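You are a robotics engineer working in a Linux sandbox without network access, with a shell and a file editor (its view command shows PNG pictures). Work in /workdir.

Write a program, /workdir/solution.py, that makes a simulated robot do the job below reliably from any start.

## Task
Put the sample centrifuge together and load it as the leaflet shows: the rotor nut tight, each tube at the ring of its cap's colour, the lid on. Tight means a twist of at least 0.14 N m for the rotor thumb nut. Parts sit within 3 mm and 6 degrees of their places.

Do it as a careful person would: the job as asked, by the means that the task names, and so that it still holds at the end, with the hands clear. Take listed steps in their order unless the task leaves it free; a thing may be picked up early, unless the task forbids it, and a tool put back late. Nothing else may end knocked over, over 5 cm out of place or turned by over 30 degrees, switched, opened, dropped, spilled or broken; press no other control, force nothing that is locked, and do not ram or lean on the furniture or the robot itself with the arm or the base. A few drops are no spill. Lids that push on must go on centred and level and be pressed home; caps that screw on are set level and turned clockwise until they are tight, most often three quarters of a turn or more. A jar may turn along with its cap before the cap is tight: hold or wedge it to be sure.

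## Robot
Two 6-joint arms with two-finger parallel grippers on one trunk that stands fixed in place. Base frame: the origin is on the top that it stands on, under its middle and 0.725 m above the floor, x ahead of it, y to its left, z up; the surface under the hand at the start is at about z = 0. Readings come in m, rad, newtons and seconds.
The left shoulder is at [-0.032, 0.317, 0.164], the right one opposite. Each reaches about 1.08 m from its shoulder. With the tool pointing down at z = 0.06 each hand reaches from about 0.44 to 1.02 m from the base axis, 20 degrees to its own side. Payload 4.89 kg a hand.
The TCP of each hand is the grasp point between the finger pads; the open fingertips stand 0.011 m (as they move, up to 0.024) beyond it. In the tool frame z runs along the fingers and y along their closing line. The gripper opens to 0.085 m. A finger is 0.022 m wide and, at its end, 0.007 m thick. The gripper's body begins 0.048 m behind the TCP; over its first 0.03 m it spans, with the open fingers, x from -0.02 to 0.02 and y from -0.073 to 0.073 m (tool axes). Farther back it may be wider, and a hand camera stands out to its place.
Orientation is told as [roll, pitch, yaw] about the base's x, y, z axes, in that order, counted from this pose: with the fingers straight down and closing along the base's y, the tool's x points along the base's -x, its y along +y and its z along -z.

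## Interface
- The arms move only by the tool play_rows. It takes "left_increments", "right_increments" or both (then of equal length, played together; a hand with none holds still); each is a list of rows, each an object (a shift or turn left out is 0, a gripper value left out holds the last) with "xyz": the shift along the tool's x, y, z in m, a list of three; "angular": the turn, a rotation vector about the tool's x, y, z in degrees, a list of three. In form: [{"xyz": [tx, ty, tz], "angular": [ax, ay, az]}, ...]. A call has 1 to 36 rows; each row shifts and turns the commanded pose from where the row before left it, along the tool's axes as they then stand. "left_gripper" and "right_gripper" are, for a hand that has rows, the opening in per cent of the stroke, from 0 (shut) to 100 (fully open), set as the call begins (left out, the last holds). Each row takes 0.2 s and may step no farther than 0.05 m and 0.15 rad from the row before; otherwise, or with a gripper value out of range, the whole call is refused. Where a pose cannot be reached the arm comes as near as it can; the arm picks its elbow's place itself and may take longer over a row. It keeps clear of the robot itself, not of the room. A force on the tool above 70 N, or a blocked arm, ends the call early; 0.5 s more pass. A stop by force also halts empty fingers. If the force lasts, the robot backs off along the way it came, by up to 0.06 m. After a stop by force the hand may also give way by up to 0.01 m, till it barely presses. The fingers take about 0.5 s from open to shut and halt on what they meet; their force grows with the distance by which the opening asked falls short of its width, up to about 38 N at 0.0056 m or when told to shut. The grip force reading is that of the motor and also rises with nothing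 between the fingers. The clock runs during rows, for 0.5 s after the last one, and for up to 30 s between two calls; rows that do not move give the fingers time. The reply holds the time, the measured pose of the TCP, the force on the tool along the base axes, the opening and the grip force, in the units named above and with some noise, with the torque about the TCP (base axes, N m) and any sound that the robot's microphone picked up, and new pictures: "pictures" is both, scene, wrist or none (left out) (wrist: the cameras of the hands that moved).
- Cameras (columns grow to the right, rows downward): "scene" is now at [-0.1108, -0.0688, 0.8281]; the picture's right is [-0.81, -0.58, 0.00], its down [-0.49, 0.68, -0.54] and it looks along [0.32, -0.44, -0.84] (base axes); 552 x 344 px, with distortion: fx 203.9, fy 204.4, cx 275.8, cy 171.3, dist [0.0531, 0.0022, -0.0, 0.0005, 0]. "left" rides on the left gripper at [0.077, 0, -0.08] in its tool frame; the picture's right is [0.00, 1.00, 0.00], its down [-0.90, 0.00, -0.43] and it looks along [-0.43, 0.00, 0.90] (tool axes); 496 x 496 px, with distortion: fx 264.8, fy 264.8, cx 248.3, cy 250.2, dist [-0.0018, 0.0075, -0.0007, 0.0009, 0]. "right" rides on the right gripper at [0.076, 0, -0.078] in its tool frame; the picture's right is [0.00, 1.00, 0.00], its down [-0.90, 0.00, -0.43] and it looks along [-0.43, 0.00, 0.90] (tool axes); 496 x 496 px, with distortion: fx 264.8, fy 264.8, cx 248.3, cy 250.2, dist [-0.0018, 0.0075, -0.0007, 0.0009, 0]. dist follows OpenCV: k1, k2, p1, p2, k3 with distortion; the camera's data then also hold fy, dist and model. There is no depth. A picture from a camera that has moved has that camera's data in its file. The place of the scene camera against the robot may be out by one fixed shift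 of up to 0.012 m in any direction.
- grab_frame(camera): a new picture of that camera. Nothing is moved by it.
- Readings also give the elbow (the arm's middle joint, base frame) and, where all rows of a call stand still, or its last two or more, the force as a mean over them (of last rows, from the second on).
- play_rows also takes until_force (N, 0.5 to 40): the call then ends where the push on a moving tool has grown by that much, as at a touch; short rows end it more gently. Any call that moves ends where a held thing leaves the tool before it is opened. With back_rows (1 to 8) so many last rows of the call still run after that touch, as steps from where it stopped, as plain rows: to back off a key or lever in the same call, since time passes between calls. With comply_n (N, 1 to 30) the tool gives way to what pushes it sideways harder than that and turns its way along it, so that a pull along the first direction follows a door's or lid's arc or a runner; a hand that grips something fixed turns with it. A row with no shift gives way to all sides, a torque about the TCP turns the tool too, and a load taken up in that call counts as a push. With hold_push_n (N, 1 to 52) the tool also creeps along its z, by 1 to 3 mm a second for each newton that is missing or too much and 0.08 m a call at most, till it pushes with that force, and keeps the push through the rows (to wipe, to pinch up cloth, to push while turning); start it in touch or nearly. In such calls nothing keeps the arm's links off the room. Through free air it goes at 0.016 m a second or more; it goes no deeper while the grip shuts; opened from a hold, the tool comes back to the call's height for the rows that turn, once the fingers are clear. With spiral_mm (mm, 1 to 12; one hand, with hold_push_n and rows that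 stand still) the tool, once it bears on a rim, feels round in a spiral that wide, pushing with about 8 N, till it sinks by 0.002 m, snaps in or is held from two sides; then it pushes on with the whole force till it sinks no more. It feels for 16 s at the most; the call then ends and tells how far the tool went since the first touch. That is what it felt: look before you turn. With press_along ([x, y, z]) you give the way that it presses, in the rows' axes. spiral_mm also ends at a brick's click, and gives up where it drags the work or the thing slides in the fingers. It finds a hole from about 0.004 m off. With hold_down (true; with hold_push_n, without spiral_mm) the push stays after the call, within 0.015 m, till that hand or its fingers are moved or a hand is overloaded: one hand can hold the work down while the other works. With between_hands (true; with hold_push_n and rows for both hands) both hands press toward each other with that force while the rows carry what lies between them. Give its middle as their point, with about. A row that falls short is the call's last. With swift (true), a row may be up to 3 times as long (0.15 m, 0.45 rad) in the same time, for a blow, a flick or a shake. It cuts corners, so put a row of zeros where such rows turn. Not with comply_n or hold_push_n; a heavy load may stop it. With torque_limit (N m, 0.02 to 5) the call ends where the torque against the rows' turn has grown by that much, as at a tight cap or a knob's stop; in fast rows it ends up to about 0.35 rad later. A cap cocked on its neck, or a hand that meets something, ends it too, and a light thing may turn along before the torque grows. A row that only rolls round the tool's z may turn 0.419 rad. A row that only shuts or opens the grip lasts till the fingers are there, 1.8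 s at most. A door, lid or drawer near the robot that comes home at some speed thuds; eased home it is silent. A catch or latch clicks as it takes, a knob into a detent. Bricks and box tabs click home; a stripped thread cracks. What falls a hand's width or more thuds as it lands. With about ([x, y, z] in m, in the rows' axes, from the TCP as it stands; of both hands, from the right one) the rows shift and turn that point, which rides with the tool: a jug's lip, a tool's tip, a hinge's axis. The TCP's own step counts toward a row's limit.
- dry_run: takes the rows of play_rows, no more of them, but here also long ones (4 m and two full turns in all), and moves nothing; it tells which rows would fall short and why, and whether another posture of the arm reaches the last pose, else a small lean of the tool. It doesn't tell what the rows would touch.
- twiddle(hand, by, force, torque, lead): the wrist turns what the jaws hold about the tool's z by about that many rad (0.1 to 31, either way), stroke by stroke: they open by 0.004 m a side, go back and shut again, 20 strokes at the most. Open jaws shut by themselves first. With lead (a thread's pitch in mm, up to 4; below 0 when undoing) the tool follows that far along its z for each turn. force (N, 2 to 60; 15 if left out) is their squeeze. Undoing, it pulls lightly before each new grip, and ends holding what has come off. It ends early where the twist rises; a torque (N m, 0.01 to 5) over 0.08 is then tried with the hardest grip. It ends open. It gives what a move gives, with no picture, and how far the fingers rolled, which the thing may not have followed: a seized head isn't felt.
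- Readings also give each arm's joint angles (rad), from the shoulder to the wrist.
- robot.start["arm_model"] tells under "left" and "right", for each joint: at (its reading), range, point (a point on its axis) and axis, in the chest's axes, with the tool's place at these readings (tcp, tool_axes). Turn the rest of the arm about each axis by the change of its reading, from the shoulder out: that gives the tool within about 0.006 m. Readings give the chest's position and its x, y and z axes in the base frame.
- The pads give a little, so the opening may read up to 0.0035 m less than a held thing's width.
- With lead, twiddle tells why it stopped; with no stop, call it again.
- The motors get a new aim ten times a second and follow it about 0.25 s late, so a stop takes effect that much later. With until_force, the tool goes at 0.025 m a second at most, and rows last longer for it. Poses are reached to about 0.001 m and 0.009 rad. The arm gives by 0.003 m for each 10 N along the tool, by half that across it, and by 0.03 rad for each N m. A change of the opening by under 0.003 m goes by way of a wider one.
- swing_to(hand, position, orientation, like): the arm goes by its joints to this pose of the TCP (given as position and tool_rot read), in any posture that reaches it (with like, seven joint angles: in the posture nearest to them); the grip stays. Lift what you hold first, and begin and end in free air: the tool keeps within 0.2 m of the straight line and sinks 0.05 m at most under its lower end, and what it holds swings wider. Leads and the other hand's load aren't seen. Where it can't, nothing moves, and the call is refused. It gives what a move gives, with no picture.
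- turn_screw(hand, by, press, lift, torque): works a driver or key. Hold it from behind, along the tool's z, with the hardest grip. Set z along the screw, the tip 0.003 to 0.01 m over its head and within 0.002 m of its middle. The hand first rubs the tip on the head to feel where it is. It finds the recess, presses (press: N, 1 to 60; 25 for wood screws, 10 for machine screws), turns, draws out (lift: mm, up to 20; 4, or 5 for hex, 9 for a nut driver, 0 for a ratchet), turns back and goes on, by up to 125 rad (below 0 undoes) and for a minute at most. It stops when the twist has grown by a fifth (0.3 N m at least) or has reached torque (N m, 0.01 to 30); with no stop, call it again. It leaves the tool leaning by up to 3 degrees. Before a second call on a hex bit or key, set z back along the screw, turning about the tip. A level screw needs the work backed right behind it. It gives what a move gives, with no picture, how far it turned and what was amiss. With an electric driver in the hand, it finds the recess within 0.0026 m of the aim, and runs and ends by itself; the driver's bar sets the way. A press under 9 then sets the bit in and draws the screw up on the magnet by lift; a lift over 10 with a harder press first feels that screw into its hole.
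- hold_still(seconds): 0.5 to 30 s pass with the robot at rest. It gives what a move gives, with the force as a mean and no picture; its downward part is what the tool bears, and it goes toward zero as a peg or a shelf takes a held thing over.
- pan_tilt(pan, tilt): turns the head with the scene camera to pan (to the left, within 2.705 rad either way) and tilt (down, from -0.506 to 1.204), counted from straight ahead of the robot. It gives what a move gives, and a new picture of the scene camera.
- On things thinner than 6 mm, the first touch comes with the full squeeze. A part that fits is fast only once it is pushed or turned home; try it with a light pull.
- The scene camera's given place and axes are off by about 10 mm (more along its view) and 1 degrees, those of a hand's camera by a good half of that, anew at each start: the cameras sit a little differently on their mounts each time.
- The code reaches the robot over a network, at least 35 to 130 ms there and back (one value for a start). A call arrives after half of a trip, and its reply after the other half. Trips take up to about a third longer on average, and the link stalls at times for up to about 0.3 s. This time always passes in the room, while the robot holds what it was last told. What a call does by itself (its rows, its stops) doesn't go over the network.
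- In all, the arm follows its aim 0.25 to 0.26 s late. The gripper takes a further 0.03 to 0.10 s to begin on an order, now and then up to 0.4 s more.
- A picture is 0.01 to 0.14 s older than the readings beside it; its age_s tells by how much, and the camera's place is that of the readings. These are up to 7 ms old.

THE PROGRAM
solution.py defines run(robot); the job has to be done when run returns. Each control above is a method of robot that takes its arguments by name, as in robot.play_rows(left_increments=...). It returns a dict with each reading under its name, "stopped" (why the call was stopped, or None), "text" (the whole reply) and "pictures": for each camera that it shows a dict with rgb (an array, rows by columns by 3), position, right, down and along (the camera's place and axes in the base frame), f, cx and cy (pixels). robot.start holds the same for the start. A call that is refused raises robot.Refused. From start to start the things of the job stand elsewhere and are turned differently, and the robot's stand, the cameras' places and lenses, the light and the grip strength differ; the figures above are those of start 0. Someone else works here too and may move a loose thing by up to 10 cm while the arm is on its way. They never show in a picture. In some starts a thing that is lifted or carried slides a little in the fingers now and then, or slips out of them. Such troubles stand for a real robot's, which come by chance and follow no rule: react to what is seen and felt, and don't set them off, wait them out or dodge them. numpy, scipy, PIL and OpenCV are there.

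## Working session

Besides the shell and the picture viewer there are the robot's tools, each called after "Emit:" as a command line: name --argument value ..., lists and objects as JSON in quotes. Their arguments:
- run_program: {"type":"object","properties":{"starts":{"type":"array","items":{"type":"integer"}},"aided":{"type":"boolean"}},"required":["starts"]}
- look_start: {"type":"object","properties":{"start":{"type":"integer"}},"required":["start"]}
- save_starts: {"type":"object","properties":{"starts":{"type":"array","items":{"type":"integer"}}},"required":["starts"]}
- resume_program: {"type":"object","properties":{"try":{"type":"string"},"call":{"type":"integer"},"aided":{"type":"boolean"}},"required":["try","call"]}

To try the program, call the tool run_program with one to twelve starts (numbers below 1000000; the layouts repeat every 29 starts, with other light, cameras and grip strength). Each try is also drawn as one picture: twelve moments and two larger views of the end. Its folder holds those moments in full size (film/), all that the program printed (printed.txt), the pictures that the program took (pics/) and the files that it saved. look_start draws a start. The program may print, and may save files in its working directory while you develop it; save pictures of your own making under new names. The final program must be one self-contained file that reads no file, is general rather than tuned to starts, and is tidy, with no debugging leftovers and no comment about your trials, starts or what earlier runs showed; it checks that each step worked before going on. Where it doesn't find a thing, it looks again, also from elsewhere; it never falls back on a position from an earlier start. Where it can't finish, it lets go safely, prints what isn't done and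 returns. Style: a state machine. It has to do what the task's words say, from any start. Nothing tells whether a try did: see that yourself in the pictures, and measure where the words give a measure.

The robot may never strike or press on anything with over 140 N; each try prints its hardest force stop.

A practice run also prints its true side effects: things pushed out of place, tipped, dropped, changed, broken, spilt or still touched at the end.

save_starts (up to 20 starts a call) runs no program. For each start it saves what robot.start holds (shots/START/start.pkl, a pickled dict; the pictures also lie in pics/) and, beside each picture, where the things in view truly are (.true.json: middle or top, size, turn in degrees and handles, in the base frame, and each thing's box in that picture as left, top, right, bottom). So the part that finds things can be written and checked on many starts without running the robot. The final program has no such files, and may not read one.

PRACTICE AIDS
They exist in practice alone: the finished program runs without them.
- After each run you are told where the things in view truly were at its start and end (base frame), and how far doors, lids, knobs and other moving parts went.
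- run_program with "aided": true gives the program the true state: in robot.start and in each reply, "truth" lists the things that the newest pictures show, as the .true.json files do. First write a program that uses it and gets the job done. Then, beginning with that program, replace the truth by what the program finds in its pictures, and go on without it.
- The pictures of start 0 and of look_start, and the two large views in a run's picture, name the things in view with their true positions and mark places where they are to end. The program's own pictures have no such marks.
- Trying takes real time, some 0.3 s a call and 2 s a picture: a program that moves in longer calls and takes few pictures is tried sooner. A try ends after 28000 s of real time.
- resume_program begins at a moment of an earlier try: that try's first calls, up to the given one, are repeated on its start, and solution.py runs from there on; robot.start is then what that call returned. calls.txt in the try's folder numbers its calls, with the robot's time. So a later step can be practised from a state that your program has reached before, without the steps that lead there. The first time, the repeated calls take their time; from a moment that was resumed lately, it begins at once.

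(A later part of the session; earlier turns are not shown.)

```bash
cd /workdir; cat src/cc_find.py
```

```text
# ---------------------------------------------------------------- finding the parts

@dataclass(eq=False)
class Thing:
    """A part on the bench."""
    kind: Kind
    place: Place
    score: float
    colour: str = ""

    @property
    def xy(self):
        return self.place.at(self.kind.height / 2 * UP)[:2]

    @property
    def lying(self):
        return self.place.axes[2, 2] < 0.5

    @property
    def sure(self):
        return self.score > (0.4 if self.kind.radius > 0.05 else 0.85)

    def cylinders(self):
        """Upright cylinders (x, y, radius, top) that hold it."""
        kind, z = self.kind, self.place.origin[2]
        if kind is BASE:
            block = [(x, y, 0.1 - out / 1.41, 0.048) for out in (0.03, 0.075, 0.108)
                     for x, y, _ in self.place.at(circle(out, 0.0, 4))]
            return [(*self.xy, kind.radius, kind.height), (*self.xy, 0.06, 0.163), *block]
        if kind in (ROTOR, LID):
            return [(*self.xy, kind.radius, z + kind.floor), (*self.xy, kind.width / 2, z + kind.height)]
        if self.lying:
            axis = self.place.at(np.outer(np.linspace(0.005, kind.height - 0.005, 6), UP))
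            return [(x, y, kind.radius, 2 * kind.radius) for x, y, _ in axis]
        return [(*self.xy, kind.radius, z + kind.height)]


def chroma(rgb):
    """Hue angle and saturation."""
    red, green, blue = np.moveaxis(rgb, -1, 0)
    return np.arctan2(0.866 * (green - blue), red - (green + blue) / 2), 1 - rgb.min(-1) / (rgb.max(-1) + 0.02)


def tinted(rgb, colour, least=0.3):
    hue, saturation = chroma(rgb)
    middle, spread = HUES[colour]
    return (np.abs(wrap(hue - middle)) < spread) & (saturation > least)


def band(view, middle, inner, outer, count=24):
    """Colours on a level annulus, by radius and angle."""
    return view.colours(middle + np.linspace(inner, outer, 3)[:, None, None] * circle(1.0, 0.0, count))[0]


def edge_field(view, xs, ys, z):
    """The doubled direction of the edges in a level plane, of length near 1 where they are clear."""
    pixels = view.project(grid(xs, ys, z)).astype(np.float32)
    tones = cv2.remap(view.tones, pixels, None, cv2.INTER_LINEAR)
    return doubled_edges(tones, 0.144 * (xs[1] - xs[0])) * view.free(pixels)


def roundness(field, radius, spread):
    """At each cell, how well the edges follow a circle round it. Lengths are in cells."""
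    reach = math.ceil(radius + 2 * spread)
    x, y = np.mgrid[-reach:reach + 1, -reach:reach + 1]
    ring = np.exp(-0.5 * ((np.hypot(x, y) - radius) / spread) ** 2)
    angle = 2 * np.arctan2(x, y)
    return sum(cv2.filter2D(part, -1, (ring * wave(angle) / ring.sum()).astype(np.float32),
                            borderType=cv2.BORDER_CONSTANT) for part, wave in zip(field, (np.cos, np.sin)))


def brightness(colours):
    return float(np.median(colours.mean(-1))) + 0.01


def rotor_pattern(view, origin):
    """The yaw of the slot, which lies across the red rings, and how well the rings' colours fit it."""
    yaws = np.radians(np.arange(0, 180, 3))
    rims = ring_middles()[:, None] + circle(0.015, 0.0, 12)
    points = np.array([Place.upright(origin, origin[2], yaw).at(rims) for yaw in yaws])
    colours = view.colours(points.reshape(len(yaws), -1, 3))[0].reshape(len(yaws), 3, -1, 3)
    red, yellow, blue = (tinted(colours, colour).mean(2) for colour in COLOURS)
    shares = (red[:, 0] + np.maximum(yellow[:, 1] + blue[:, 2], blue[:, 1] + yellow[:, 2])) / 3
    weights = np.maximum(shares - 0.7 * shares.max(), 0)
    return float(np.angle(weights @ np.exp(2j * yaws)) / 2), float(shares.max())


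def cap_colour(colours):
    """How clearly these colours are those of a tube's cap, from 0 to 1, and of which."""
    share, colour = max((tinted(colours, colour, 0.25).mean(), colour) for colour in COLOURS)
    return ramp(share, 0.5, 0.9), colour


def unpainted(colours):
    """1 if these colours may be those of bare steel, which mirrors grey and the walls' blue."""
    return ramp(max(tinted(colours, colour).mean() for colour in ("red", "yellow", "green")), 0.5, 0.2)


def likeness(view, kind, place):
    """How well the colours fit this kind of part, from 0 to 1, and a tube's colour."""
    origin, top = place.origin, place.at(kind.height * UP)
    if place.axes[2, 2] < 0.5:
        colours = view.colours(place.at(grid([0.0], np.linspace(-0.005, 0.005, 5), 0.0)
                                        + np.linspace(-0.004, 0.004, 5)[:, None, None] * UP + kind.hold * UP))[0]
        return cap_colour(colours) if kind is TUBE else (unpainted(colours), "")
    if kind is ROTOR:
        return ramp(rotor_pattern(view, origin)[1], 0.15, 0.4), ""
    if kind is TUBE:
        return cap_colour(band(view, top, 0.001, 0.007))
    if kind in (WASHER, NUT):
        hole, face = band(view, top, 0.0, 0.002), band(view, top, 0.0075, 0.013)
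        level = brightness(face)
        pierced = np.linalg.norm(hole.mean((0, 1)) - face.mean((0, 1))) / level
        uneven = np.linalg.norm(face[0].mean(0) - face[-1].mean(0)) / level
        glare = 0.7 * ramp(level / brightness(band(view, top, 0.021, 0.026)), 1.1, 1.3) * (kind is WASHER)
        paint = ramp(tinted(face, "green" if kind is NUT else "yellow", 0.2).mean(), 0.5, 0.9)
        return max(paint, glare) * ramp(pierced - uneven, 0.0, 0.2), ""
    if kind is BUCKET:
        inside, rim, beside = (band(view, top, *radii) for radii in ((0.002, 0.0075), (0.011, 0.013), (0.017, 0.021)))
        hollow = ramp(max(brightness(rim), brightness(beside)) / brightness(inside), 0.95, 1.3)
        in_rack = ramp(brightness(beside), 1.15, 1.4) * ramp(brightness(rim) / brightness(beside), 1.1, 1.0)
        grey_inside, grey_rim = (ramp(np.median(chroma(part)[1]), 0.45, 0.25) for part in (inside, rim))
        plain = unpainted(rim) * max(grey_inside, 0.8 * grey_rim, 0.7)
        return hollow * plain * (1 - 0.5 * in_rack) * ramp(brightness(beside), 0.15, 0.4), ""
    dark, wide = band(view, top, 0.007, 0.011), band(view, origin + 0.06 * UP, 0.035, 0.055)
    warmth = float(np.median((wide[..., 0] - wide[..., 2]) / (wide.mean(-1) + 0.01)))
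    tone = ramp(warmth, -0.03, 0.03) if kind is BASE else ramp(warmth, 0.06, 0.0)
    return tone * ramp(brightness(wide) / brightness(dark), 1.1, 1.5), ""


def window(middle, reach, step):
    """x and y of a square grid round a point, as far as it lies over the bench."""
    span = np.arange(-reach, reach + step, step)
    xs = middle[0] + span
    return xs[(xs > BENCH[0]) & (xs < BENCH[1])], middle[1] + span


def peaks(scores, spacing, least):
    """The cells where the scores peak, best first."""
    cells = np.argwhere((scores == maximum_filter(scores, int(spacing) | 1)) & (scores > least))
    return cells[np.argsort(-scores[tuple(cells.T)])]


def find(view, kind, middle=None, reach=0.42, z=None):
    """Upright parts of one kind that a picture seems to show, within reach of the middle, best first."""
    z = kind.stands if z is None else z
    middle = view.ground((248, 220), z) if middle is None else middle
    step = 0.0025 if kind.radius > 0.05 else 0.0014 if reach > 0.2 else 0.001
    xs, ys = window(middle, reach + kind.radius + 0.004, step)
    if len(xs) < 3:
        return []
    fields = {height: edge_field(view, xs, ys, z + height) for height in {mark[1] for mark in kind.marks}}
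    scores = sum(share * roundness(fields[height], radius / step, 0.8) for radius, height, share in kind.marks)
    things = []
    for i, j in peaks(scores, kind.radius / step, 0.22)[:80]:
        place = Place.upright((xs[i], ys[j]), z)
        if apart(place.origin, middle) <= reach and np.linalg.norm(place.origin - view.eye) < 0.62:
            like, colour = likeness(view, kind, place)
            if like * scores[i, j] > 0.2:
                yaw = rotor_pattern(view, place.origin)[0] if kind is ROTOR else 0.0
                things.append(Thing(kind, Place.upright(place.origin, z, yaw), like * float(scores[i, j]), colour))
    return sorted(things, key=lambda thing: -thing.score)


def likeness_of_profile(field, kind, yaw, step):
    """At each cell, how well the edges follow a part that lies there: its profile, and streaks that end with it."""
    place, reach = lying_place(kind, (0, 0), yaw), math.ceil((0.5 * kind.height + 0.03) / step)
    points, tangents = outline(kind, (UP - place.origin) @ place.axes)
    groups = [(1.0, points * (1, 1.08, 1), tangents)]
    for weight, low, high in ((0.6, 0.005, kind.height - 0.005), (-0.25, -0.02, -0.005),
                              (-0.25, kind.height + 0.005, kind.height + 0.02)):
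        streaks = np.mgrid[0:1, -0.01:0.01:15j, low:high:40j].reshape(3, -1).T
        groups.append((weight, streaks, np.tile(UP, (len(streaks), 1))))
    kernel = np.zeros((2 * reach + 1, 2 * reach + 1), np.complex64)
    for weight, points, tangents in groups:
        cells, along = np.rint(place.at(points)[:, :2] / step).astype(int) + reach, tangents @ place.axes.T
        np.add.at(kernel, tuple(cells.T), weight * np.exp(2j * np.arctan2(-along[:, 1], along[:, 0])) / len(cells))
    return sum(cv2.filter2D(part, -1, cv2.GaussianBlur(wave, (0, 0), 0.8), borderType=cv2.BORDER_CONSTANT)
               for part, wave in zip(field, (kernel.real, kernel.imag)))


def find_lying(view, kind, middle=None, reach=0.33, odds=None):
    """Parts of one kind that a picture seems to show fallen over, within reach of the middle, best first.

    odds weighs points of the bench as they show in a view.
    """
    middle, step = view.eye if middle is None else middle, 0.0014
    xs, ys = window(middle, reach + kind.height / 2, step)
    if not kind.lies or len(xs) < 3:
        return []
    field = edge_field(view, xs, ys, kind.radius)
    best, yaws = np.zeros((2, len(xs), len(ys)), np.float32)
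    for yaw in np.radians(np.arange(0, 360, 7.5)):
        scores = likeness_of_profile(field, kind, yaw, step)
        best, yaws = np.maximum(best, scores), np.where(scores > best, yaw, yaws)
    cells = tuple(peaks(best, 15, 0.25).T)
    spots, things = grid(xs, ys, kind.radius)[cells], []
    weights = best[cells] * (odds(view, spots) if odds else 1)
    for weight, spot, yaw in sorted(zip(weights, spots, yaws[cells]), key=lambda peak: -peak[0]):
        if len(things) < 12 and weight > 0.25 and apart(spot, middle) <= reach:
            place = lying_place(kind, spot, yaw)
            like, colour = max(likeness(view, kind, each) for each in (place, reversed_place(kind, place)))
            if like > 0.5:
                seen = remeasured(view, Thing(kind, place, like, colour))
                score = like * float(weight) * ramp(seen.match, 0.1, 0.7) * (seen.shown > 0.7)
                things.append(Thing(kind, seen.place, score, colour))
    return sorted((thing for thing in things if thing.score > 0.25), key=lambda thing: -thing.score)


def remeasured(view, thing):
    """The best fit of a thing within a few millimetres of its supposed place; of a lying one, either way round."""
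    kind, steps = thing.kind, np.linspace(-0.005, 0.005, 11)
    if thing.lying:
        places = thing.place, reversed_place(kind, thing.place)
        spans, slack = (0, steps, 1.6 * steps, 25 * steps, 0, 0), (0, 0.002, 0.002, 0.06, 0, 0)
    else:
        places = [thing.place]
        spans, slack = (steps, steps, 0, 0, 0, 0), (0.002, 0.002, 0, 0, 0, 0.05 * (kind is ROTOR))
    fits = []
    for place in places:
        changes = np.stack(np.meshgrid(*spans), axis=-1).reshape(-1, 6)
        seen = max(likely_fits(view, kind, place, changes, slack), key=lambda each: each.match)
        like, colour = likeness(view, kind, seen.place) if kind is TUBE else (1.0, "")
        fits.append(seen._replace(place=at_rest(kind, seen.place),
                                  match=seen.match * (like > 0 and colour == thing.colour)))
    return max(fits, key=lambda each: each.match)


def fuse(sightings, kind):
    """Weigh what several pictures show of one kind: each that has the place in view counts for or against.

    One clear sighting keeps a find as a doubtful one, however the others vote.
    """
    seeds = sorted((thing for _, things in sightings for thing in things), key=lambda thing: -thing.score)

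    def same(one, other):
        near = 0.025 if kind.radius > 0.05 else 0.01 if one.lying else 0.005
        return apart(one.xy, other.xy) < near and one.lying == other.lying

    fused = []
    for seed in seeds[:150]:
        if any(same(seed, thing) for thing in fused):
            continue
        top, votes, spots = seed.place.at(kind.marks[0][1] * UP), [], []
        for view, things in sightings:
            alike = [thing for thing in things if same(thing, seed) and thing.colour == seed.colour]
            trust = ramp(np.linalg.norm(top - view.eye), 0.7, 0.35)
            if alike:
                votes.append((trust * (alike[0].score - 0.25), (top - view.eye)[:2] / (top - view.eye)[2]))
                spots.append((alike[0].xy, trust * alike[0].score + 1e-6))
            elif view.shows(top + circle(kind.radius, 0.0, 8)):
                votes.append((-0.3 * trust, None))
        score, slants = 0.0, []
        for vote, slant in sorted(votes, key=lambda item: -item[0]):
            repeated = slant is not None and any(np.linalg.norm(slant - other) < 0.3 for other in slants)
            score += 0.2 * vote if repeated else vote
            slants += [] if slant is None else [slant]
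        score = max(score, 0.3 * (max(vote for vote, _ in votes) - 0.2))
        shift = np.average([spot for spot, _ in spots], axis=0, weights=[weight for _, weight in spots]) - seed.xy
        fused.append(Thing(kind, seed.place._replace(origin=seed.place.origin + point(shift, 0)), score, seed.colour))
    kept = []
    for thing in sorted(fused, key=lambda thing: -thing.score):
        if thing.score > 0 and all(apart(thing.xy, other.xy) > 1.8 * kind.radius for other in kept):
            kept.append(thing)
    return kept


def mount_from(views, rotor):
    """The camera's mount that makes its pictures of the rotor agree, or None if they do not."""
    seen = []
    for view in views:
        things = [thing for lift in (-0.014, -0.005, 0.005, 0.014)
                  for thing in find(view, ROTOR, rotor.origin, 0.13, rotor.origin[2] + lift)]
        if things:
            guess = max(things, key=lambda thing: thing.score).place
            alone = fit([view], ROTOR, guess, (0.005, 0.005, 0.01, 0.02, 0.02, 0.05), reaches=(6, 4, 2.5, 1.5))
            if alone.match > 0.6:
                seen.append((view, alone.place))
    if len(seen) < 4:
        return None
    first = seen[0][1]
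    start, rings = Place.upright(first.origin, rotor.origin[2], first.yaw), ring_middles()
    pixels = [view.project(place.at(rings if abs(wrap(place.yaw - first.yaw)) < 1.57 else rings * (-1, -1, 1)))
              for view, place in seen]
    mount_slack = np.array([0.006, 0.006, 0.01, 0.012, 0.012, 0.012])

    def misses(values):
        points = start.changed(np.array([*values[6:9], 0, 0, values[9]])).at(rings)
        off = [view.project(points, view.given.changed(values[:6])) - known for (view, _), known in zip(seen, pixels)]
        return np.concatenate([np.ravel(off) / 0.3, values[:6] / mount_slack, [values[8] / 0.001]])

    values = least_squares(misses, np.zeros(10), x_scale=0.01).x
    trial = [View(view.picture, view.given, values[:6], view.tool, view.opening) for view, _ in seen]
    joint = fit(trial, ROTOR, start.changed(np.array([*values[6:9], 0, 0, values[9]])),
                (0.002, 0.002, 0.001, 0, 0, 0.02), mount_slack)
    return joint.mount if joint.match > 0.7 else None


def with_best_tilt(view, kind, seen, was, closing, slack):
    """A fit of a long part is ruled by its top: swing it about that, and no farther from its old tilt than it pays."""
    swung = [seen.place.changed(np.r_[0, 0, 0, tilt * closing], kind.height)
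             for tilt in np.arange(-0.3, 0.31, 0.04) if kind.collar]
    return max([seen, *(fit([view], kind, place, slack, reaches=(3, 2, 1.5)) for place in swung)],
               key=lambda each: each.hits * each.match - 100 * np.linalg.norm(each.place.axes[:, 2] - was.axes[:, 2]))


def in_hand(view, kind, held):
    """How a held part sits: as it was taken, unless a slid place fits the picture much better."""
    frame = Place(*view.tool)
    was = held.carried_by(frame)
    if kind is ROTOR:
        tight, loose = (0.002, 0.002, 0.002, 0.03, 0.03, 0.05), (0.003, 0.003, 0.003, 0.08, 0.08, 0.08)
    else:
        tight, loose = (0.0005, 0.0007, 0.0005, 0.005, 0.015, 0), (0.0015, 0.0007, 0.0015, 0.01, 0.05, 0)
    best = fit([view], kind, was, tight, reaches=(3, 2, 1.5))
    if best.match < 0.8:
        closing = frame.axes[:, 1] @ was.axes
        outs, ups, tilts = np.mgrid[-0.009:0.0091:0.001, -0.012:0.0161:0.001, -0.4:0.41:0.04].reshape(3, -1, 1)
        changes = np.hstack([outs * np.cross(closing, UP) + ups * UP, tilts * closing])
        better = [slid for slid in likely_fits(view, kind, was, changes, loose)
                  if slid.hits > best.hits and slid.match > max(best.match + 0.15, 0.5)]
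        if better:
            best = with_best_tilt(view, kind, max(better, key=lambda slid: slid.match), was, closing, tight)
    return best._replace(place=best.place.within(frame))


def is_home(views, kind, seat, colour):
    """Whether the pictures show a part on this seat, and a tube with a cap of this colour."""
    seen = fit(views, kind, seat, (0.0015, 0.0015, 0, 0, 0, 0), above=ROTOR_TOP * (kind is not LID))
    if kind in (WASHER, NUT, TUBE):
        like, tint = max(likeness(view, kind, seen.place) for view in views)
        if like < 0.3 or tint != colour:
            return False
    return seen.match > 0.45 and apart(seen.place.origin, seat.origin) < 0.0025
```

```bash
cd /workdir; cat src/f_scout.py
```

```text
# ---------------------------------------------------------------- searching the bench

LENS_AXIS = np.array([-0.43, 0.0, 0.9026])
LENS_DOWN = np.array([-0.9026, 0.0, -0.43])


def aimed_at(target, distance, yaw, pitch, aside=0.0):
    """The tool pose whose camera has the target in the middle of its picture, or aside of it and a little higher."""
    pose = Pose(np.asarray(target, float), yaw, pitch)
    ray = LENS_AXIS + (0, aside, 0) - 0.6 * abs(aside) * LENS_DOWN
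    return pose.shifted(-pose.axes @ (LENS + distance * ray / np.linalg.norm(ray)))


def eye_of(pose):
    return pose.p + pose.axes @ LENS


class Scout:
    """Looks for parts, each time from the camera pose that shows most of what is still unknown."""
    XS, YS = np.arange(-0.06, 0.66, 0.003), np.arange(-1.2, 0.75, 0.003)

    def __init__(self, rig):
        self.rig, self.room = rig, rig.room
        self.hands = list(HANDS)        # those whose cameras can be trusted
        self.views = []
        start = rig.robot.start
        self.first_views = [rig.view_of(hand, start) for hand in HANDS]
        self.overview = View(start["pictures"]["scene"], camera_of(start["pictures"]["scene"]))
        self.bare = np.zeros((len(self.XS), len(self.YS)), np.float32)
        self.unnoted = []
        self.cells = grid(np.arange(0.0, 0.61, 0.02), np.arange(-1.2, 0.73, 0.02), 0.02).reshape(-1, 3)
        self.posts = []                 # viewpoints: hand, pose and how well each cell shows
        self.taken = Counter()          # how often each has served
        for hand, x, y, yaw in itertools.product(HANDS, (0.12, 0.22, 0.32, 0.42), np.arange(-1.0, 0.65, 0.1),
                                                 np.radians(np.arange(-180, 180, 45))):
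            pose = Pose(np.array([x, y, 0.29]), yaw, 0.25)
            if rig.arms[hand].body(pose):
                self.posts.append((hand, pose, self.sight(pose, self.cells)))

    @staticmethod
    def sight(pose, points):
        """How well each point shows from this pose, from 0 to 1, if nothing is in between."""
        local = (points - pose.p) @ pose.axes - LENS
        depth = np.maximum(local @ LENS_AXIS, 1e-3)
        across, down = np.abs(local[:, 1]) / depth, local @ LENS_DOWN / depth
        framed = (across < 0.82) & (down > -0.82) & ((down < 0.08) | (down < 0.5) & (across < 0.24))
        return (framed * np.clip((0.58 - np.linalg.norm(local, axis=1)) / 0.2, 0, 0.8)).astype(np.float32)

    def map_walls(self):
        """Put the walls where the pictures so far show them. The head's picture is good to a few centimetres only."""
        room, views = self.room, [view for view in self.first_views + self.views if view.hand in self.hands]
        rightward = grid(np.arange(-0.04, 0.58, 0.008), np.arange(-0.3, -1.5, -0.004), 0.0)
        rough = wall_foot([self.overview], rightward, 1)
        room.wall = wall_foot(views, rightward, 1) or (rough + 0.04 if rough else room.wall)
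        forward = grid(np.arange(0.4, 1.2, 0.004), room.wall + np.arange(0.06, 1.46, 0.008), 0.0).swapaxes(0, 1)
        room.back = wall_foot([self.overview, *views], forward, 0) or room.back

    def interest(self, xy, radius):
        """Weights of the bench's cells: 1 round this point, and less farther off."""
        distance = np.linalg.norm(self.cells[:, :2] - xy, axis=1)
        return np.where(distance < radius, 1.0, 0.2 * (radius / np.maximum(distance, radius)) ** 2)

    def next_view(self, unseen, doubts, views):
        """Take the most telling picture and lower the weights in unseen by what it showed.

        A doubtful thing counts where the pose shows it from another side than the views did.
        A viewpoint that has served before counts for less.
        """
        rig, room = self.rig, self.room
        unseen[self.cells[:, 1] < room.wall + 0.02] = 0
        tops = np.array([thing.place.at(thing.kind.height * UP) for thing in doubts]).reshape(-1, 3)
        eyes = [np.array([view.eye for view in views if view.shows(top[None])]).reshape(-1, 3) for top in tops]
        tall = [(*thing.xy, 0.05, 0.09) for thing in (room.base, *room.things) if thing and thing.kind.radius > 0.08]

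        def gain(post, screens=None):
            _, pose, sight = self.posts[post]
            eye, shown = eye_of(pose), self.sight(pose, tops)
            if screens is not None:
                sight = sight * ~hidden(eye, self.cells, np.vstack([screens, *tall]))
                shown = shown * ~hidden(eye, tops, screens)
            fresh = [not (np.linalg.norm(earlier - eye, axis=1) < 0.13).any() for earlier in eyes]
            return float(sight @ unseen + 40 * shown @ fresh) * 0.7 ** self.taken[post], sight

        choices = []
        for post in sorted(range(len(self.posts)), key=lambda post: -gain(post)[0]):
            hand, pose, _ = self.posts[post]
            if len(choices) < 40 and hand in self.hands and rig.gap(hand, pose) > 0.025:
                choices.append((*gain(post, rig.screens(hand, pose)), post))
        for _, sight, post in sorted(choices, key=lambda choice: -choice[0])[:8]:
            hand, pose, _ = self.posts[post]
            self.taken[post] += 1
            try:
                view = rig.look_from(hand, pose, STROKE)
            except NoWay:
                continue
            unseen *= 1 - sight
            return self.note(view)
        raise Trouble("no viewpoint can be reached")

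    def search(self, wanted, unseen, limit, views=(), accept=lambda thing: True, finders=(find,)):
        """Take up to limit pictures, till the wanted number of each kind is sure. Returns the best finds."""
        def sighting(view, kind):
            return view, [thing for finder in finders for thing in finder(view, kind)]

        views = [view for view in views if view.hand in self.hands]
        sightings = {kind: [sighting(view, kind) for view in views] for kind in wanted}
        for taken in itertools.count():
            found = [thing for kind, count in wanted.items()
                     for thing in list(filter(accept, fuse(sightings[kind], kind)))[:count]]
            doubts = [thing for thing in found if not thing.sure]
            if taken == limit or len(found) - len(doubts) == sum(wanted.values()):
                return found
            views.append(self.next_view(unseen, doubts, views))
            for kind in wanted:
                sightings[kind].append(sighting(views[-1], kind))

    def poses_round(self, hand, target, framings, pitches):
        """For each framing (least distance, aside) a pose that shows the target, from sides as unlike as may be."""
        rig, arm, chosen = self.rig, self.rig.arms[hand], []
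        rim = target + circle(0.07, 0.0, 6)
        posts = np.vstack([Room.POLE, *(each.column for each in rig.arms.values())])

        def novelty(yaw, pitch):
            return min((math.hypot(wrap(yaw - other.yaw), 2 * (pitch - other.pitch)) for other in chosen), default=1)

        for least, aside in framings:
            choices = []
            for yaw, pitch in itertools.product(np.radians(np.arange(-180, 180, 20)), pitches):
                for farther in (0.0, 0.03, 0.06, 0.1, 0.14):
                    pose = aimed_at(target, least + farther, yaw, pitch, aside)
                    if rig.gap(hand, pose) > 0.022 and not hidden(
                            eye_of(pose), rim, np.vstack([arm.body(pose).shoulder, posts])).any():
                        choices.append((novelty(yaw, pitch) * (1 - 4 * farther), pose))
                        break
            chosen += [max(choices, key=lambda choice: choice[0])[1]] if choices else []
        return sorted(chosen, key=lambda pose: arm.body(pose).roll)

    def views_round(self, hand, target, framings, pitches):
        views = []
        for pose in self.poses_round(hand, target, framings, pitches):
            try:
                views.append(self.note(self.rig.look_from(hand, pose, STROKE)))
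            except NoWay:
                continue
        return views

    def calibrate(self, hand, rotor):
        """Find how the hand's camera sits on its mount, from pictures of the rotor. Returns whether it worked."""
        framings = ((0.2, 0.0), (0.2, 0.0), (0.24, 0.45), (0.24, -0.45), (0.4, 0.4), (0.4, -0.4))
        views = self.views_round(hand, rotor.at(0.008 * UP), framings, (0.55, 0.2, -0.2))
        mount = mount_from(views, rotor)
        if mount is None:
            return False
        self.rig.mounts[hand] = mount
        for view in self.first_views + self.views:
            if view.hand == hand:
                view.remount(mount)
        return True

    def views_over(self, hand, target, afresh):
        """Pictures of something on the centrifuge: from where the hand is, or afresh from other sides."""
        views = self.views_round(hand, target, [(0.17, 0.0)] * 2, (0.3, 0.0)) if afresh else []
        return views or [self.rig.look(hand, STROKE)]

    def close_views(self, target, distance, pitches):
        """Pictures of a point from two sides, by the hand that is best placed for it."""
        for hand in sorted(self.hands, key=lambda hand: abs(apart(self.rig.arms[hand].foot, target) - 0.55)):
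            views = self.views_round(hand, target, [(distance, 0.0)] * 2, pitches)
            if views:
                return views
        raise NoWay("no viewpoint can be reached")

    def spindle(self):
        """The centrifuge's place, its x along the tang, from pictures taken straight over it."""
        guess = self.room.base.place
        views = self.close_views(guess.at(0.11 * UP), 0.19, (0.445,))
        middle = fit(views, BASE, guess, (0.003, 0.003, 0.001, 0, 0, 0), reaches=(7, 4, 2.5)).place.origin
        fits = [fit(views, BASE, Place.upright(middle, middle[2], yaw), (0.001, 0.001, 0.001, 0, 0, 0.1))
                for yaw in np.radians(np.arange(0, 180, 6))]
        best = max(fits, key=lambda each: each.match)
        if best.match < 0.5:
            raise Trouble("the spindle is not where it seemed to be")
        return best.place

    def confirm(self, thing):
        """The place of a doubtful thing, if close pictures from two sides agree on it."""
        views = self.close_views(thing.place.at(thing.kind.hold * UP), 0.18, (0.445, 0.2, 0.0))
        fits = sorted((remeasured(view, thing) for view in views), key=lambda each: -each.match)
        agreed = apart(fits[0].place.origin, fits[-1].place.origin) < 0.003
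        return fits[0].place if agreed and fits[0].match > 0.55 and fits[-1].match > 0.42 else None

    def spot(self, view, thing):
        """Where a close picture shows this thing: at its mapped place, or else at one near it that is not mapped."""
        finds = [each for each in (find_lying if thing.lying else find)(view, thing.kind, thing.xy, 0.13)
                 if each.colour == thing.colour and self.room.vacant(each.xy, thing)]
        near = [each for each in finds if apart(each.xy, thing.xy) < 0.012]
        seen = max((remeasured(view, each) for each in (thing, *near[:1])), key=lambda each: each.match)
        if seen.match > (0.42 if near else 0.5):
            return seen.place
        moved = (remeasured(view, each) for each in finds if each.score > 0.45)
        return next((seen.place for seen in moved if seen.match > 0.55), None)

    def odds(self, view, spots):
        """How likely a fallen part shows at each spot: most where the bench was bare and nothing is in between."""
        def behind(*balls):
            return hidden(view.eye, spots, np.vstack(balls))

        base = self.room.base
        corners = [(*corner, 0.035) for corner in base.place.at(circle(0.095, 0.025, 4))]
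        others = [balls_of(thing.kind, thing.place) for thing in self.room.things]
        bare = (self.clearance(spots[:, None] + circle(0.01, 0.0, 8)) > 0).mean(axis=1)
        return np.clip(2 * bare * ~behind(view.screens, *others), 0.5, 1) * ~behind((*base.xy, 0.06, 0.1), corners)

    def note(self, view):
        self.views.append(view)
        self.unnoted.append(view)
        return view

    def clearance(self, points):
        """How far round each point the bench is bare, in the picture that shows most of it so.

        The bench is what is plain and grey, and all of a piece over a wide area.
        """
        while self.unnoted:
            view, cells = self.unnoted.pop(), grid(self.XS, self.YS, 0.0)
            if view.hand in self.hands:
                rgb, seen = view.colours(cells)
                plain = seen & (view.roughness(cells) < 0.09) & (chroma(rgb)[1] < 0.3) & (rgb.mean(-1) > 0.25)
                plain &= np.linalg.norm(cells - view.eye, axis=2) < 0.6
                free = 0.003 * distance_transform_edt(np.pad(plain, 1))[1:-1, 1:-1]
                pieces, _ = label(free > 0.005)
                bench = (np.bincount(pieces.ravel()) > 0.012 / 0.003 ** 2)[pieces] & (pieces > 0)
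                self.bare = np.maximum(self.bare, free * maximum_filter(bench, 3))
        rows, columns = (np.searchsorted(axis[:-1], points[..., i]) for i, axis in enumerate((self.XS, self.YS)))
        return self.bare[rows, columns]
```

```bash
cd /workdir; cat src/h_job.py
```

```text
# ---------------------------------------------------------------- the job

class State(Enum):
    BEGIN = auto()
    UNFOLD = auto()
    LOCATE = auto()
    CALIBRATE = auto()
    MEASURE = auto()
    SURVEY = auto()
    CHOOSE = auto()
    SEARCH = auto()
    INSPECT = auto()
    APPROACH = auto()
    RAKE = auto()
    GRIP = auto()
    SET_DOWN = auto()
    CARRY = auto()
    FIT = auto()
    TIGHTEN = auto()
    CHECK = auto()
    RECOVER = auto()
    GIVE_UP = auto()
    FINISH = auto()
    END = auto()


class Step(NamedTuple):
    kind: Kind
    ring: int = 0

    def __str__(self):
        return f"{self.kind.name} {self.ring + 1}" if self.kind.count > 1 else self.kind.name


class Job:
    """The state machine. Each state is a method that returns the next state or raises Trouble."""
    PATIENCE = 12       # how often a state may come up within one step; choosing and approaching, thrice that
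    KNOCKS = 2          # how often a move through free air may meet something
    TWIST = 0.3         # N m for the nut, which needs 0.14

    def __init__(self, robot):
        self.room = Room()
        self.rig = Rig(robot, self.room)
        self.scout = Scout(self.rig)
        self.planner = Planner(self.scout)
        self.steps = [Step(kind, ring) for kind in KINDS[1:] for ring in range(kind.count)]
        self.visits = Counter()
        self.unseen = None
        self.calibrated = []
        self.rotor = None           # the rotor's place on the spindle
        self.ring_colours = []
        self.plan = None
        self.hand = None
        self.held = None            # the held part's place in the tool frame
        self.goal = None
        self.misplaced = 0          # how many of the best set-downs to pass over, as they failed
        self.tight = False          # whether the nut has taken the twist
        self.losses = {kind: [] for kind in KINDS}      # where parts went missing
        self.letdowns = []          # where a close look did not show this step's part
        self.failed = None          # the state in which the last trouble came up

    def run(self):
        state, endings = State.BEGIN, {State.GIVE_UP: State.FINISH, State.FINISH: State.END}
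        while state is not State.END:
            self.visits[state] += 1
            patience = self.PATIENCE * (3 if state in (State.CHOOSE, State.APPROACH) else 1)
            if state not in endings and (self.visits[state] > patience or self.rig.knocks > self.KNOCKS):
                state = State.GIVE_UP
            try:
                state = getattr(self, state.name.lower())()
            except Exception as trouble:
                print(f"{state.name.lower()}: {trouble}")
                self.failed, state = state, endings.get(state, State.RECOVER)
        if self.steps:
            print("Not done: " + ", ".join(map(str, self.steps)))
        else:
            print("Done: the centrifuge is loaded and shut.")

    @property
    def kind(self):
        return self.steps[0].kind

    @property
    def colour(self):
        return self.ring_colours[self.steps[0].ring] if self.kind is TUBE else ""

    def seat(self):
        """Where the present step's part belongs."""
        kind, ring = self.steps[0]
        if kind is ROTOR:
            return Place.upright(self.room.base.xy, kind.sits, self.room.base.place.yaw)
        if kind in (BUCKET, TUBE):
            return Place.upright(self.rotor.at(ring_middles()[ring]), kind.sits, self.rotor.yaw + RING_ANGLES[ring])
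        return Place.upright(self.rotor.origin, kind.sits)

    def on_bench(self, thing):
        room = self.room
        return apart(thing.xy, room.base.xy) > 0.09 and thing.xy[0] < room.back - 0.13 and thing.xy[1] > room.wall

    def note_loss(self, xy):
        self.losses[self.kind] = [*(old for old in self.losses[self.kind][-2:] if apart(old, xy) > 0.02), xy]

    def holds(self):
        slimmest = min([self.kind.width, *(2 * radius for radius, _, _ in self.kind.flanks)])
        return slimmest - 0.005 < self.rig.width(self.hand) < girth(self.plan.thing, self.plan.pose.yaw) + 0.005

    def take_up(self, held):
        self.held = held
        self.rig.loads[self.hand] = NO_BALLS if held is None else balls_of(self.kind, held)

    def let_go(self, slack=SLACK):
        self.rig.play(self.hand, [], girth(self.plan.thing, self.plan.pose.yaw) + slack, rest=3)
        self.take_up(None)

    # getting to know the bench

    def begin(self):
        """See in the first pictures where the walls are."""
        self.scout.map_walls()
        return State.UNFOLD

    def unfold(self):
        """Bring both arms into the posture for which all moves are planned."""
        for hand in HANDS:
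            self.rig.unfold(hand)
        return State.LOCATE

    def locate(self):
        """Find the rotor and the centrifuge roughly, with the cameras as they are given."""
        room, scout = self.room, self.scout
        self.unseen = np.where(scout.cells[:, 1] < room.wall + 1.1, 1.0, 0.1)
        found = {thing.kind: thing for thing in scout.search({BASE: 1, ROTOR: 1}, self.unseen, 10)}
        if len(found) < 2:
            raise Trouble("the centrifuge and its rotor were not both found")
        room.base, room.things = found[BASE], [found[ROTOR]]
        room.clutter = 0.11
        return State.CALIBRATE

    def calibrate(self):
        """Calibrate both hand cameras; after three rounds one has to do."""
        for hand in HANDS:
            if hand not in self.calibrated and self.scout.calibrate(hand, self.room.things[0].place):
                self.calibrated.append(hand)
        if len(self.calibrated) < (2 if self.visits[State.CALIBRATE] < 3 else 1):
            raise Trouble("the pictures of the rotor do not agree")
        self.scout.hands = self.calibrated
        return State.MEASURE

    def measure(self):
        """Measure the spindle and the turn of its tang: at first, and again if the rotor would not go on."""
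        room, scout = self.room, self.scout
        fresh = self.visits[State.MEASURE] > 1 or self.plan is not None
        found = scout.search({BASE: 1}, scout.interest(room.base.xy, 0.15), 5, [] if fresh else scout.views)
        if not found:
            raise Trouble("the centrifuge was not found")
        room.base = found[0]
        room.base.place = scout.spindle()
        self.rig.stops = None
        return State.CHOOSE if self.plan else State.SURVEY

    def survey(self):
        """Map all the parts, as things to take and as things to keep clear of."""
        room, scout = self.room, self.scout
        unseen = np.maximum(self.unseen, 0.15) * scout.interest(room.base.xy, 0.56)
        found = scout.search({kind: kind.count for kind in KINDS[1:]}, unseen, 12, scout.views, self.on_bench)
        room.things = []
        for thing in found:
            room.add(thing)
        room.clutter = 0.045
        scout.map_walls()
        self.visits.clear()
        return State.CHOOSE

    # taking a part

    def candidates(self):
        return [thing for thing in self.room.things if (thing.kind, thing.colour) == (self.kind, self.colour)]

    def choose(self):
        """Plan the grip. Things for which there is none are looked at again."""
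        things = self.candidates()
        plan = self.planner.best([thing for thing in things if thing.sure], self.seat())
        if plan is None:
            return State.INSPECT if things else State.SEARCH
        self.plan, self.hand = plan, plan.hand
        return State.APPROACH

    def search(self):
        """Look for a missing part, standing or fallen: round where it was last, then all over the bench.

        Finds that a close look has let down are passed over; clear ones get another chance every few rounds.
        """
        room, scout, rounds = self.room, self.scout, self.visits[State.SEARCH]
        near = self.losses[self.kind] if rounds % 3 else []
        unseen = np.max([scout.interest(xy, 0.13) for xy in near] or [scout.interest(room.base.xy, 0.6)], axis=0)
        finders = find, functools.partial(find_lying, odds=scout.odds)

        def accept(thing):
            letdowns = sum(apart(thing.xy, xy) < 0.01 for xy in self.letdowns)
            return (thing.colour == self.colour and self.on_bench(thing) and room.vacant(thing.xy)
                    and letdowns <= thing.sure * (1 + rounds // 4)
                    and min((apart(thing.xy, xy) for xy in near), default=0) < 0.3)

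        for thing in scout.search({self.kind: 1}, unseen, 5 if near else 10, accept=accept, finders=finders):
            room.add(thing)
        return State.CHOOSE

    def inspect(self):
        """Settle by close pictures whether a doubtful find is the part."""
        thing = min(self.candidates(), key=lambda each: (each.sure, -each.score))
        try:
            place = self.scout.confirm(thing)
        except NoWay:
            place = None
        self.room.remove(thing)
        if place is None:
            self.letdowns.append(thing.xy)
        else:
            self.room.add(Thing(thing.kind, place, 1.0, thing.colour))
        return State.CHOOSE

    def approach(self):
        """Look at the part from just above it. The hand goes in only if the part is where the plan has it."""
        _, hand, thing, pose, _, stroke = self.plan
        onward = [backed_off(pose, 0.04), backed_off(pose, 0.02), pose, lifted(pose, thing)]
        view = self.rig.look_from(hand, backed_off(pose), opening_for(thing, pose.yaw) * (stroke is None), onward)
        place = self.scout.spot(self.scout.note(view), thing)
        self.room.remove(thing)
        if place is None:
            self.note_loss(thing.xy)
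            self.letdowns.append(thing.xy)
            self.planner.failures.append((hand, pose))
            return State.SEARCH
        was, thing.place = thing.place, place
        self.room.add(thing)
        if apart(place.origin, was.origin) > 0.006:
            return State.CHOOSE
        if stroke is not None:
            self.goal = pose._replace(p=pose.frame.within(was).carried_by(place).origin)
            return State.RAKE
        grips = [(cost, grip) for cost, grip in self.planner.grips(hand, thing, [pose.pitch])
                 if abs(wrap(grip.yaw - pose.yaw)) < 0.12]
        if not grips:
            return State.CHOOSE
        _, self.goal = min(grips, key=lambda grip: grip[0])
        return State.GRIP

    def rake(self):
        """Roll a fallen part away from what it lies against, by two light strokes of the shut fingers' ends."""
        rig, (_, hand, thing, pose, _, stroke) = self.rig, self.plan
        self.planner.failures.append((hand, pose))
        self.planner.hemmed_in = None
        for _ in range(2):
            goal = self.goal.shifted(rig.settle(hand, self.goal.shifted(0.03 * UP)))
            rig.slide(hand, goal.shifted(-0.003 * UP), 0.003, until_force=2, rest=1)
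            short = rig.pose(hand).p[2] - goal.p[2]
            if short > 0.01:
                raise Trouble(f"the fingers met something over the {thing.kind.name}")
            start = goal.shifted((short - 0.001) * UP)
            end = start.shifted(stroke)
            rig.slide(hand, start, rest=1)
            rig.slide(hand, end.shifted(max(0.0, 0.002 - fingertip_z(end)) * UP), 0.002, until_force=10)
            rig.slide(hand, backed_off(rig.pose(hand), 0.04), 0.01)
        thing.place = thing.place._replace(origin=thing.place.origin + point(stroke, 0.0))
        return State.CHOOSE

    def grip(self):
        rig, hand, thing = self.rig, self.hand, self.plan.thing
        for left in (0.007, 0.0):
            lag = np.maximum(rig.aim[hand].origin - rig.pose(hand).p, (-1, -1, -0.001))
            if rig.slide(hand, backed_off(self.goal, left).shifted(0.9 * lag), 0.005, until_force=5, rest=1)["stopped"]:
                rig.slide(hand, backed_off(self.goal))
                self.planner.hemmed_in = thing
                raise Trouble(f"the fingers met something on their way to the {thing.kind.name}")
        before = rig.pose(hand)
        rig.play(hand, [], 0.0, rest=4)
        if not self.holds():
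            self.let_go()
            rig.slide(hand, backed_off(self.goal))
            raise Trouble(f"the {thing.kind.name} was not between the fingers")
        self.room.remove(thing)
        if thing.kind is TUBE and not thing.lying:
            self.room.holes.append(thing.xy)
        self.take_up(held_as(thing, before._replace(p=rig.pose(hand).p)))
        if rig.slide(hand, lifted(self.goal, thing), 0.015, rest=1)["stopped"] or not self.holds():
            raise Trouble(f"the {thing.kind.name} did not come up")
        self.visits[State.CARRY] = self.visits[State.FIT] = 0
        return State.CARRY if self.plan.direct else State.SET_DOWN

    def look_at_load(self, poses, height):
        """Take the held part to this height over the first reachable of these poses, and measure how it sits."""
        for pose in poses:
            over = pose.shifted((height - self.held.carried_by(pose.frame).origin[2]) * UP)
            try:
                view = self.rig.look_from(self.hand, over, then=[pose])
            except NoWay:
                continue
            if not self.holds():
                raise Trouble(f"the {self.kind.name} is no longer in the fingers")
            seen = in_hand(view, self.kind, self.held)
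            if seen.match > 0.4:
                self.take_up(seen.place)
            elif height == CARRY_Z:
                raise Trouble(f"the {self.kind.name} does not show as it was taken")
            return pose, view
        raise NoWay(f"no way was found to put the {self.kind.name} down")

    def lower(self, pose, force):
        """Lower the hand till it touches or is just under this pose. Returns how far above the pose it is."""
        reply = self.rig.slide(self.hand, pose.shifted(-0.001 * UP), 0.003, until_force=force, rest=1)
        if not self.holds():
            raise Trouble(f"the {self.kind.name} is no longer in the fingers: {reply['stopped']}")
        return self.rig.pose(self.hand).p[2] - pose.p[2]

    def set_down(self):
        """Put the held part down, at worst where it was, to take it anew with a grip that serves better."""
        kind, planned, thing = self.kind, self.held, self.plan.thing
        poses = self.planner.set_downs(self.hand, kind, planned, self.seat())
        back = put_pose(planned, thing.place.origin, self.plan.pose.yaw, thing.lying and kind.lies[1])
        pose, _ = self.look_at_load(
            itertools.chain(itertools.islice(poses, self.misplaced, self.misplaced + 8), [back]), 0.08)
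        if pose is back:
            self.planner.failures.append((self.hand, self.plan.pose))
        place = planned.carried_by(pose.frame)
        pose = put_pose(self.held, place.origin, pose.yaw, place.axes[2, 2] < 0.5 and kind.lies[1])
        self.misplaced += 3
        if self.rig.gap(self.hand, pose, kind.width + SLACK, low=True) < -0.003:
            raise Trouble(f"the {kind.name} has slid too far to be put down here")
        self.release(pose)
        self.misplaced = 0
        return State.MEASURE if kind is ROTOR and self.visits[State.FIT] else State.CHOOSE

    def release(self, pose):
        """Lower the held part by touch to about this pose, and leave it there."""
        rig, hand, kind = self.rig, self.hand, self.kind
        rig.slide(hand, pose.shifted(0.05 * UP), 0.015)
        spare = min(0.03, fingertip_z(pose) - 0.001)
        if self.lower(pose.shifted(-spare * UP), 3) - spare > 0.01:
            raise Trouble(f"something is where the {kind.name} was to go")
        thing = Thing(kind, at_rest(kind, self.held.carried_by(rig.frame(hand))), 1.0, self.colour)
        self.let_go()
        self.room.add(thing)
        rig.slide(hand, backed_off(rig.pose(hand)), 0.015)

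    # fitting a part

    def carry(self):
        """Bring the part over its seat, and measure both in one picture."""
        kind = self.kind
        fits = sorted(self.planner.fits(self.hand, kind, self.held, self.seat()), key=lambda each: each[0])
        if not fits or self.visits[State.CARRY] > 3:
            return State.SET_DOWN
        retries = (self.visits[State.CARRY] - 1) % max(len(fits), 1)
        pose, view = self.look_at_load([pose for _, pose in fits[retries:] + fits[:retries]], CARRY_Z)
        if kind not in (ROTOR, LID):
            self.find_rotor(view)
        seat = self.seat()
        yaws = seat_yaws(kind, self.held, seat) if kind is ROTOR else [pose.yaw]
        self.goal = put_pose(self.held, seat.origin, min(yaws, key=lambda yaw: abs(wrap(yaw - pose.yaw))))
        if self.rig.gap(self.hand, self.goal, kind.width, skip=[self.room.base], low=True) < 0.002:
            raise Trouble(f"the {kind.name} sits too far askew in the fingers")
        return State.FIT

    def find_rotor(self, view):
        """Measure the mounted rotor anew; it has some play on the tang, and the centrifuge may have been moved."""
        def measured(xy, yaw):
            guesses = (Place.upright(xy, ROTOR.sits, yaw + turn) for turn in (0.0, 0.05, -0.05))
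            return max((fit([view], ROTOR, guess, (0.002, 0.002, 0, 0, 0, 0.03)) for guess in guesses),
                       key=lambda each: each.match)

        origin, yaw = self.rotor.origin, self.rotor.yaw
        seen = measured(origin, yaw)
        if seen.match < 0.4:
            moved = [measured(thing.xy, yaw + wrap(thing.place.yaw - yaw, math.pi))
                     for thing in find(view, ROTOR, origin, 0.13, ROTOR.sits)[:1]]
            if not moved or moved[0].match < 0.6:
                raise Trouble("the rotor does not show where it was")
            seen = moved[0]
        self.rotor = seen.place
        self.room.base.place = self.room.base.place._replace(origin=point(seen.place.origin, 0.0))

    def fit(self):
        """Lower the part onto its seat, feeling for the hole or the tang where it catches."""
        rig, hand, kind, goal = self.rig, self.hand, self.kind, self.goal
        goal = goal.shifted(rig.settle(hand, goal.shifted((kind.enters - kind.sits + 0.004) * UP), self.held.origin))
        if kind is BUCKET:
            goal = goal.shifted(max(0.0, ROTOR_TOP + 0.0025 - fingertip_z(goal)) * UP)
        push = {"press_along": (-UP @ goal.axes).tolist(), "hold_push_n": 9}
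        short = self.lower(goal, 7)
        for turn in (0.0, 0.0, 0.06, -0.06) if kind is ROTOR else (0.0,):
            if short > 0.004:
                if turn:
                    over = self.seat().origin + (short + 0.003) * UP
                    rig.slide(hand, put_pose(self.held, over, goal.yaw + turn), 0.003)
                rig.play(hand, [], rest=5, spiral_mm=3, **push)
                short = self.lower(rig.pose(hand).at_height(goal.p[2]), 7)
        if short > 0.004:
            raise Trouble(f"the {kind.name} stays {1000 * short:.0f} mm above its seat")
        if kind is LID:
            rig.play(hand, [], rest=6, **push)
            rig.slide(hand, rig.pose(hand).at_height(goal.p[2] + short))
        self.let_go(0.012)
        rig.slide(hand, rig.pose(hand).shifted(0.075 * UP), 0.015)
        self.tight = False
        return State.CHECK

    def tighten(self):
        """Spin the nut down with the wrist till it takes the twist."""
        rig = self.rig
        middle = point(self.rotor.origin, NUT_TIGHT + 0.0075 + TIP)
        turns = []
        for hand in self.scout.hands:
            gaps = [rig.gap(hand, Pose(middle, yaw), 0.05, skip=[self.room.base], low=True) for yaw in YAWS]
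            turns += [(self.planner.strain(hand, Pose(middle, yaw), gap) + np.mean(np.less(gaps, 0)) * 3, hand, yaw)
                      for yaw, gap in zip(YAWS, gaps) if gap > Rig.SAFE]
        if not turns:
            raise Trouble("no hand reaches the nut")
        _, self.hand, yaw = min(turns)
        pose = Pose(middle, yaw)
        self.find_rotor(rig.look_from(self.hand, pose.shifted(0.07 * UP), NUT.width + SLACK, [pose]))
        pose = Pose(point(self.rotor.origin, middle[2]), yaw)
        pose = pose.shifted(rig.settle(self.hand, pose.shifted(0.025 * UP)))
        for _ in range(6):
            if rig.slide(self.hand, pose, 0.005, until_force=6)["stopped"]:
                raise Trouble("the fingers met something beside the nut")
            reply = rig.call("twiddle", self.hand, hand=self.hand, by=25, force=15, torque=self.TWIST, lead=1.25)
            if rig.width(self.hand) < NUT.width:
                raise Trouble("the nut is not between the fingers")
            if "twist" in (reply["stopped"] or ""):
                rig.slide(self.hand, rig.pose(self.hand).shifted(0.07 * UP), 0.015)
                self.tight, self.visits[State.CHECK] = True, 0
                return State.CHECK
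            pose = Pose(point(rig.pose(self.hand).p, middle[2]), rig.pose(self.hand).yaw)
        raise Trouble("the nut turns without getting tight")

    def check(self):
        """See in a picture that the part is home."""
        kind, seat = self.kind, self.seat()
        views = self.scout.views_over(self.hand, seat.at(kind.height * UP), self.visits[State.CHECK] > 1)
        if kind is ROTOR:
            home = self.check_rotor(views[0])
        else:
            if kind is not LID:
                self.find_rotor(views[0])
            heights = [kind.sits]
            if kind is NUT:
                heights = [NUT_TIGHT] if self.tight else np.linspace(NUT.sits, NUT_TIGHT, 3)
            home = any(is_home(views, kind, Place.upright(self.seat().origin, z), self.colour) for z in heights)
        if not home:
            self.tight = False
            raise Trouble(f"the {kind.name} does not show in its place")
        if kind is NUT and not self.tight:
            return State.TIGHTEN
        if kind is LID:
            self.room.add(Thing(LID, seat, 1.0))
        self.steps.pop(0)
        self.visits.clear()
        self.letdowns = []
        return State.CHOOSE if self.steps else State.FINISH

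    def check_rotor(self, view):
        """Whether the rotor sits level and low on the spindle. Reads the colours of its rings."""
        for thing in find(view, ROTOR, self.room.base.xy, 0.01, ROTOR.sits)[:1]:
            seen = fit([view], ROTOR, thing.place, (0.002, 0.002, 0.004, 0.03, 0.03, 0.05))
            if seen.match > 0.6 and abs(seen.place.origin[2] - ROTOR.sits) < 0.003:
                self.rotor = Place.upright(seen.place.origin, ROTOR.sits, seen.place.yaw)
                rims = [band(view, self.rotor.at(middle), 0.0145, 0.0165) for middle in ring_middles()]
                shares = [[tinted(rim, colour).mean() for colour in COLOURS] for rim in rims]
                self.ring_colours = [COLOURS[index] for index in linear_sum_assignment(
                    np.repeat(shares, 2, axis=1), maximize=True)[1] // 2]
                return True
        return False

    # trouble and the end

    def rise(self):
        """Lift the working hand straight up, clear of what it was at."""
        rig, hand = self.rig, self.hand
        pose = rig.pose(hand)
        lowest = min([pose.p[2] - TIP, *(placed(rig.loads[hand], pose)[:, 2] - 0.01)])
        for rise in np.arange(CARRY_Z - lowest, 0.0, -0.02):
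            if rig.gap(hand, pose.shifted(rise * UP), rig.width(hand)) > Rig.SAFE:
                rig.slide(hand, pose.shifted(rise * UP), 0.015, rest=1)
                break

    def recover(self):
        """Get clear, see what the fingers hold, and take up the step again from there."""
        self.visits[State.RECOVER] -= 1
        if self.failed in (State.LOCATE, State.CALIBRATE):
            return State.LOCATE
        if self.failed in (State.MEASURE, State.SURVEY) or self.hand is None:
            return self.failed
        if self.failed is State.RECOVER:
            return State.GIVE_UP
        dropped = self.held is not None and not self.holds()
        here = self.rig.pose(self.hand).p[:2]
        if dropped or self.failed is State.CHECK:
            self.note_loss(here)
        if dropped:
            self.let_go()
        self.rise()
        if self.held is not None:
            return State.SET_DOWN if self.failed is State.SET_DOWN else State.CARRY
        if dropped:
            return State.CHECK if apart(here, self.seat().origin) < 0.04 else State.SEARCH
        if self.failed is State.TIGHTEN or self.failed is State.CHECK and self.visits[State.CHECK] % 3:
            return State.CHECK
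        if self.failed in (State.APPROACH, State.GRIP):
            self.planner.failures.append((self.hand, self.plan.pose))
        return State.SEARCH if self.failed is State.CHECK else State.CHOOSE

    def give_up(self):
        """Put what is still held back where it was taken."""
        if self.held is not None and self.holds():
            self.rig.travel(self.hand, lifted(self.plan.pose, self.plan.thing))
            self.release(self.plan.pose)
        return State.FINISH

    def finish(self):
        """Take both hands clear."""
        rig = self.rig
        for hand in HANDS:
            if rig.pose(hand).p[2] < 0.33:
                rig.retire(hand, rig.rests_clear_of(hand, rig.balls(rig.other(hand))))
        return State.END


def run(robot):
    Job(robot).run()
```

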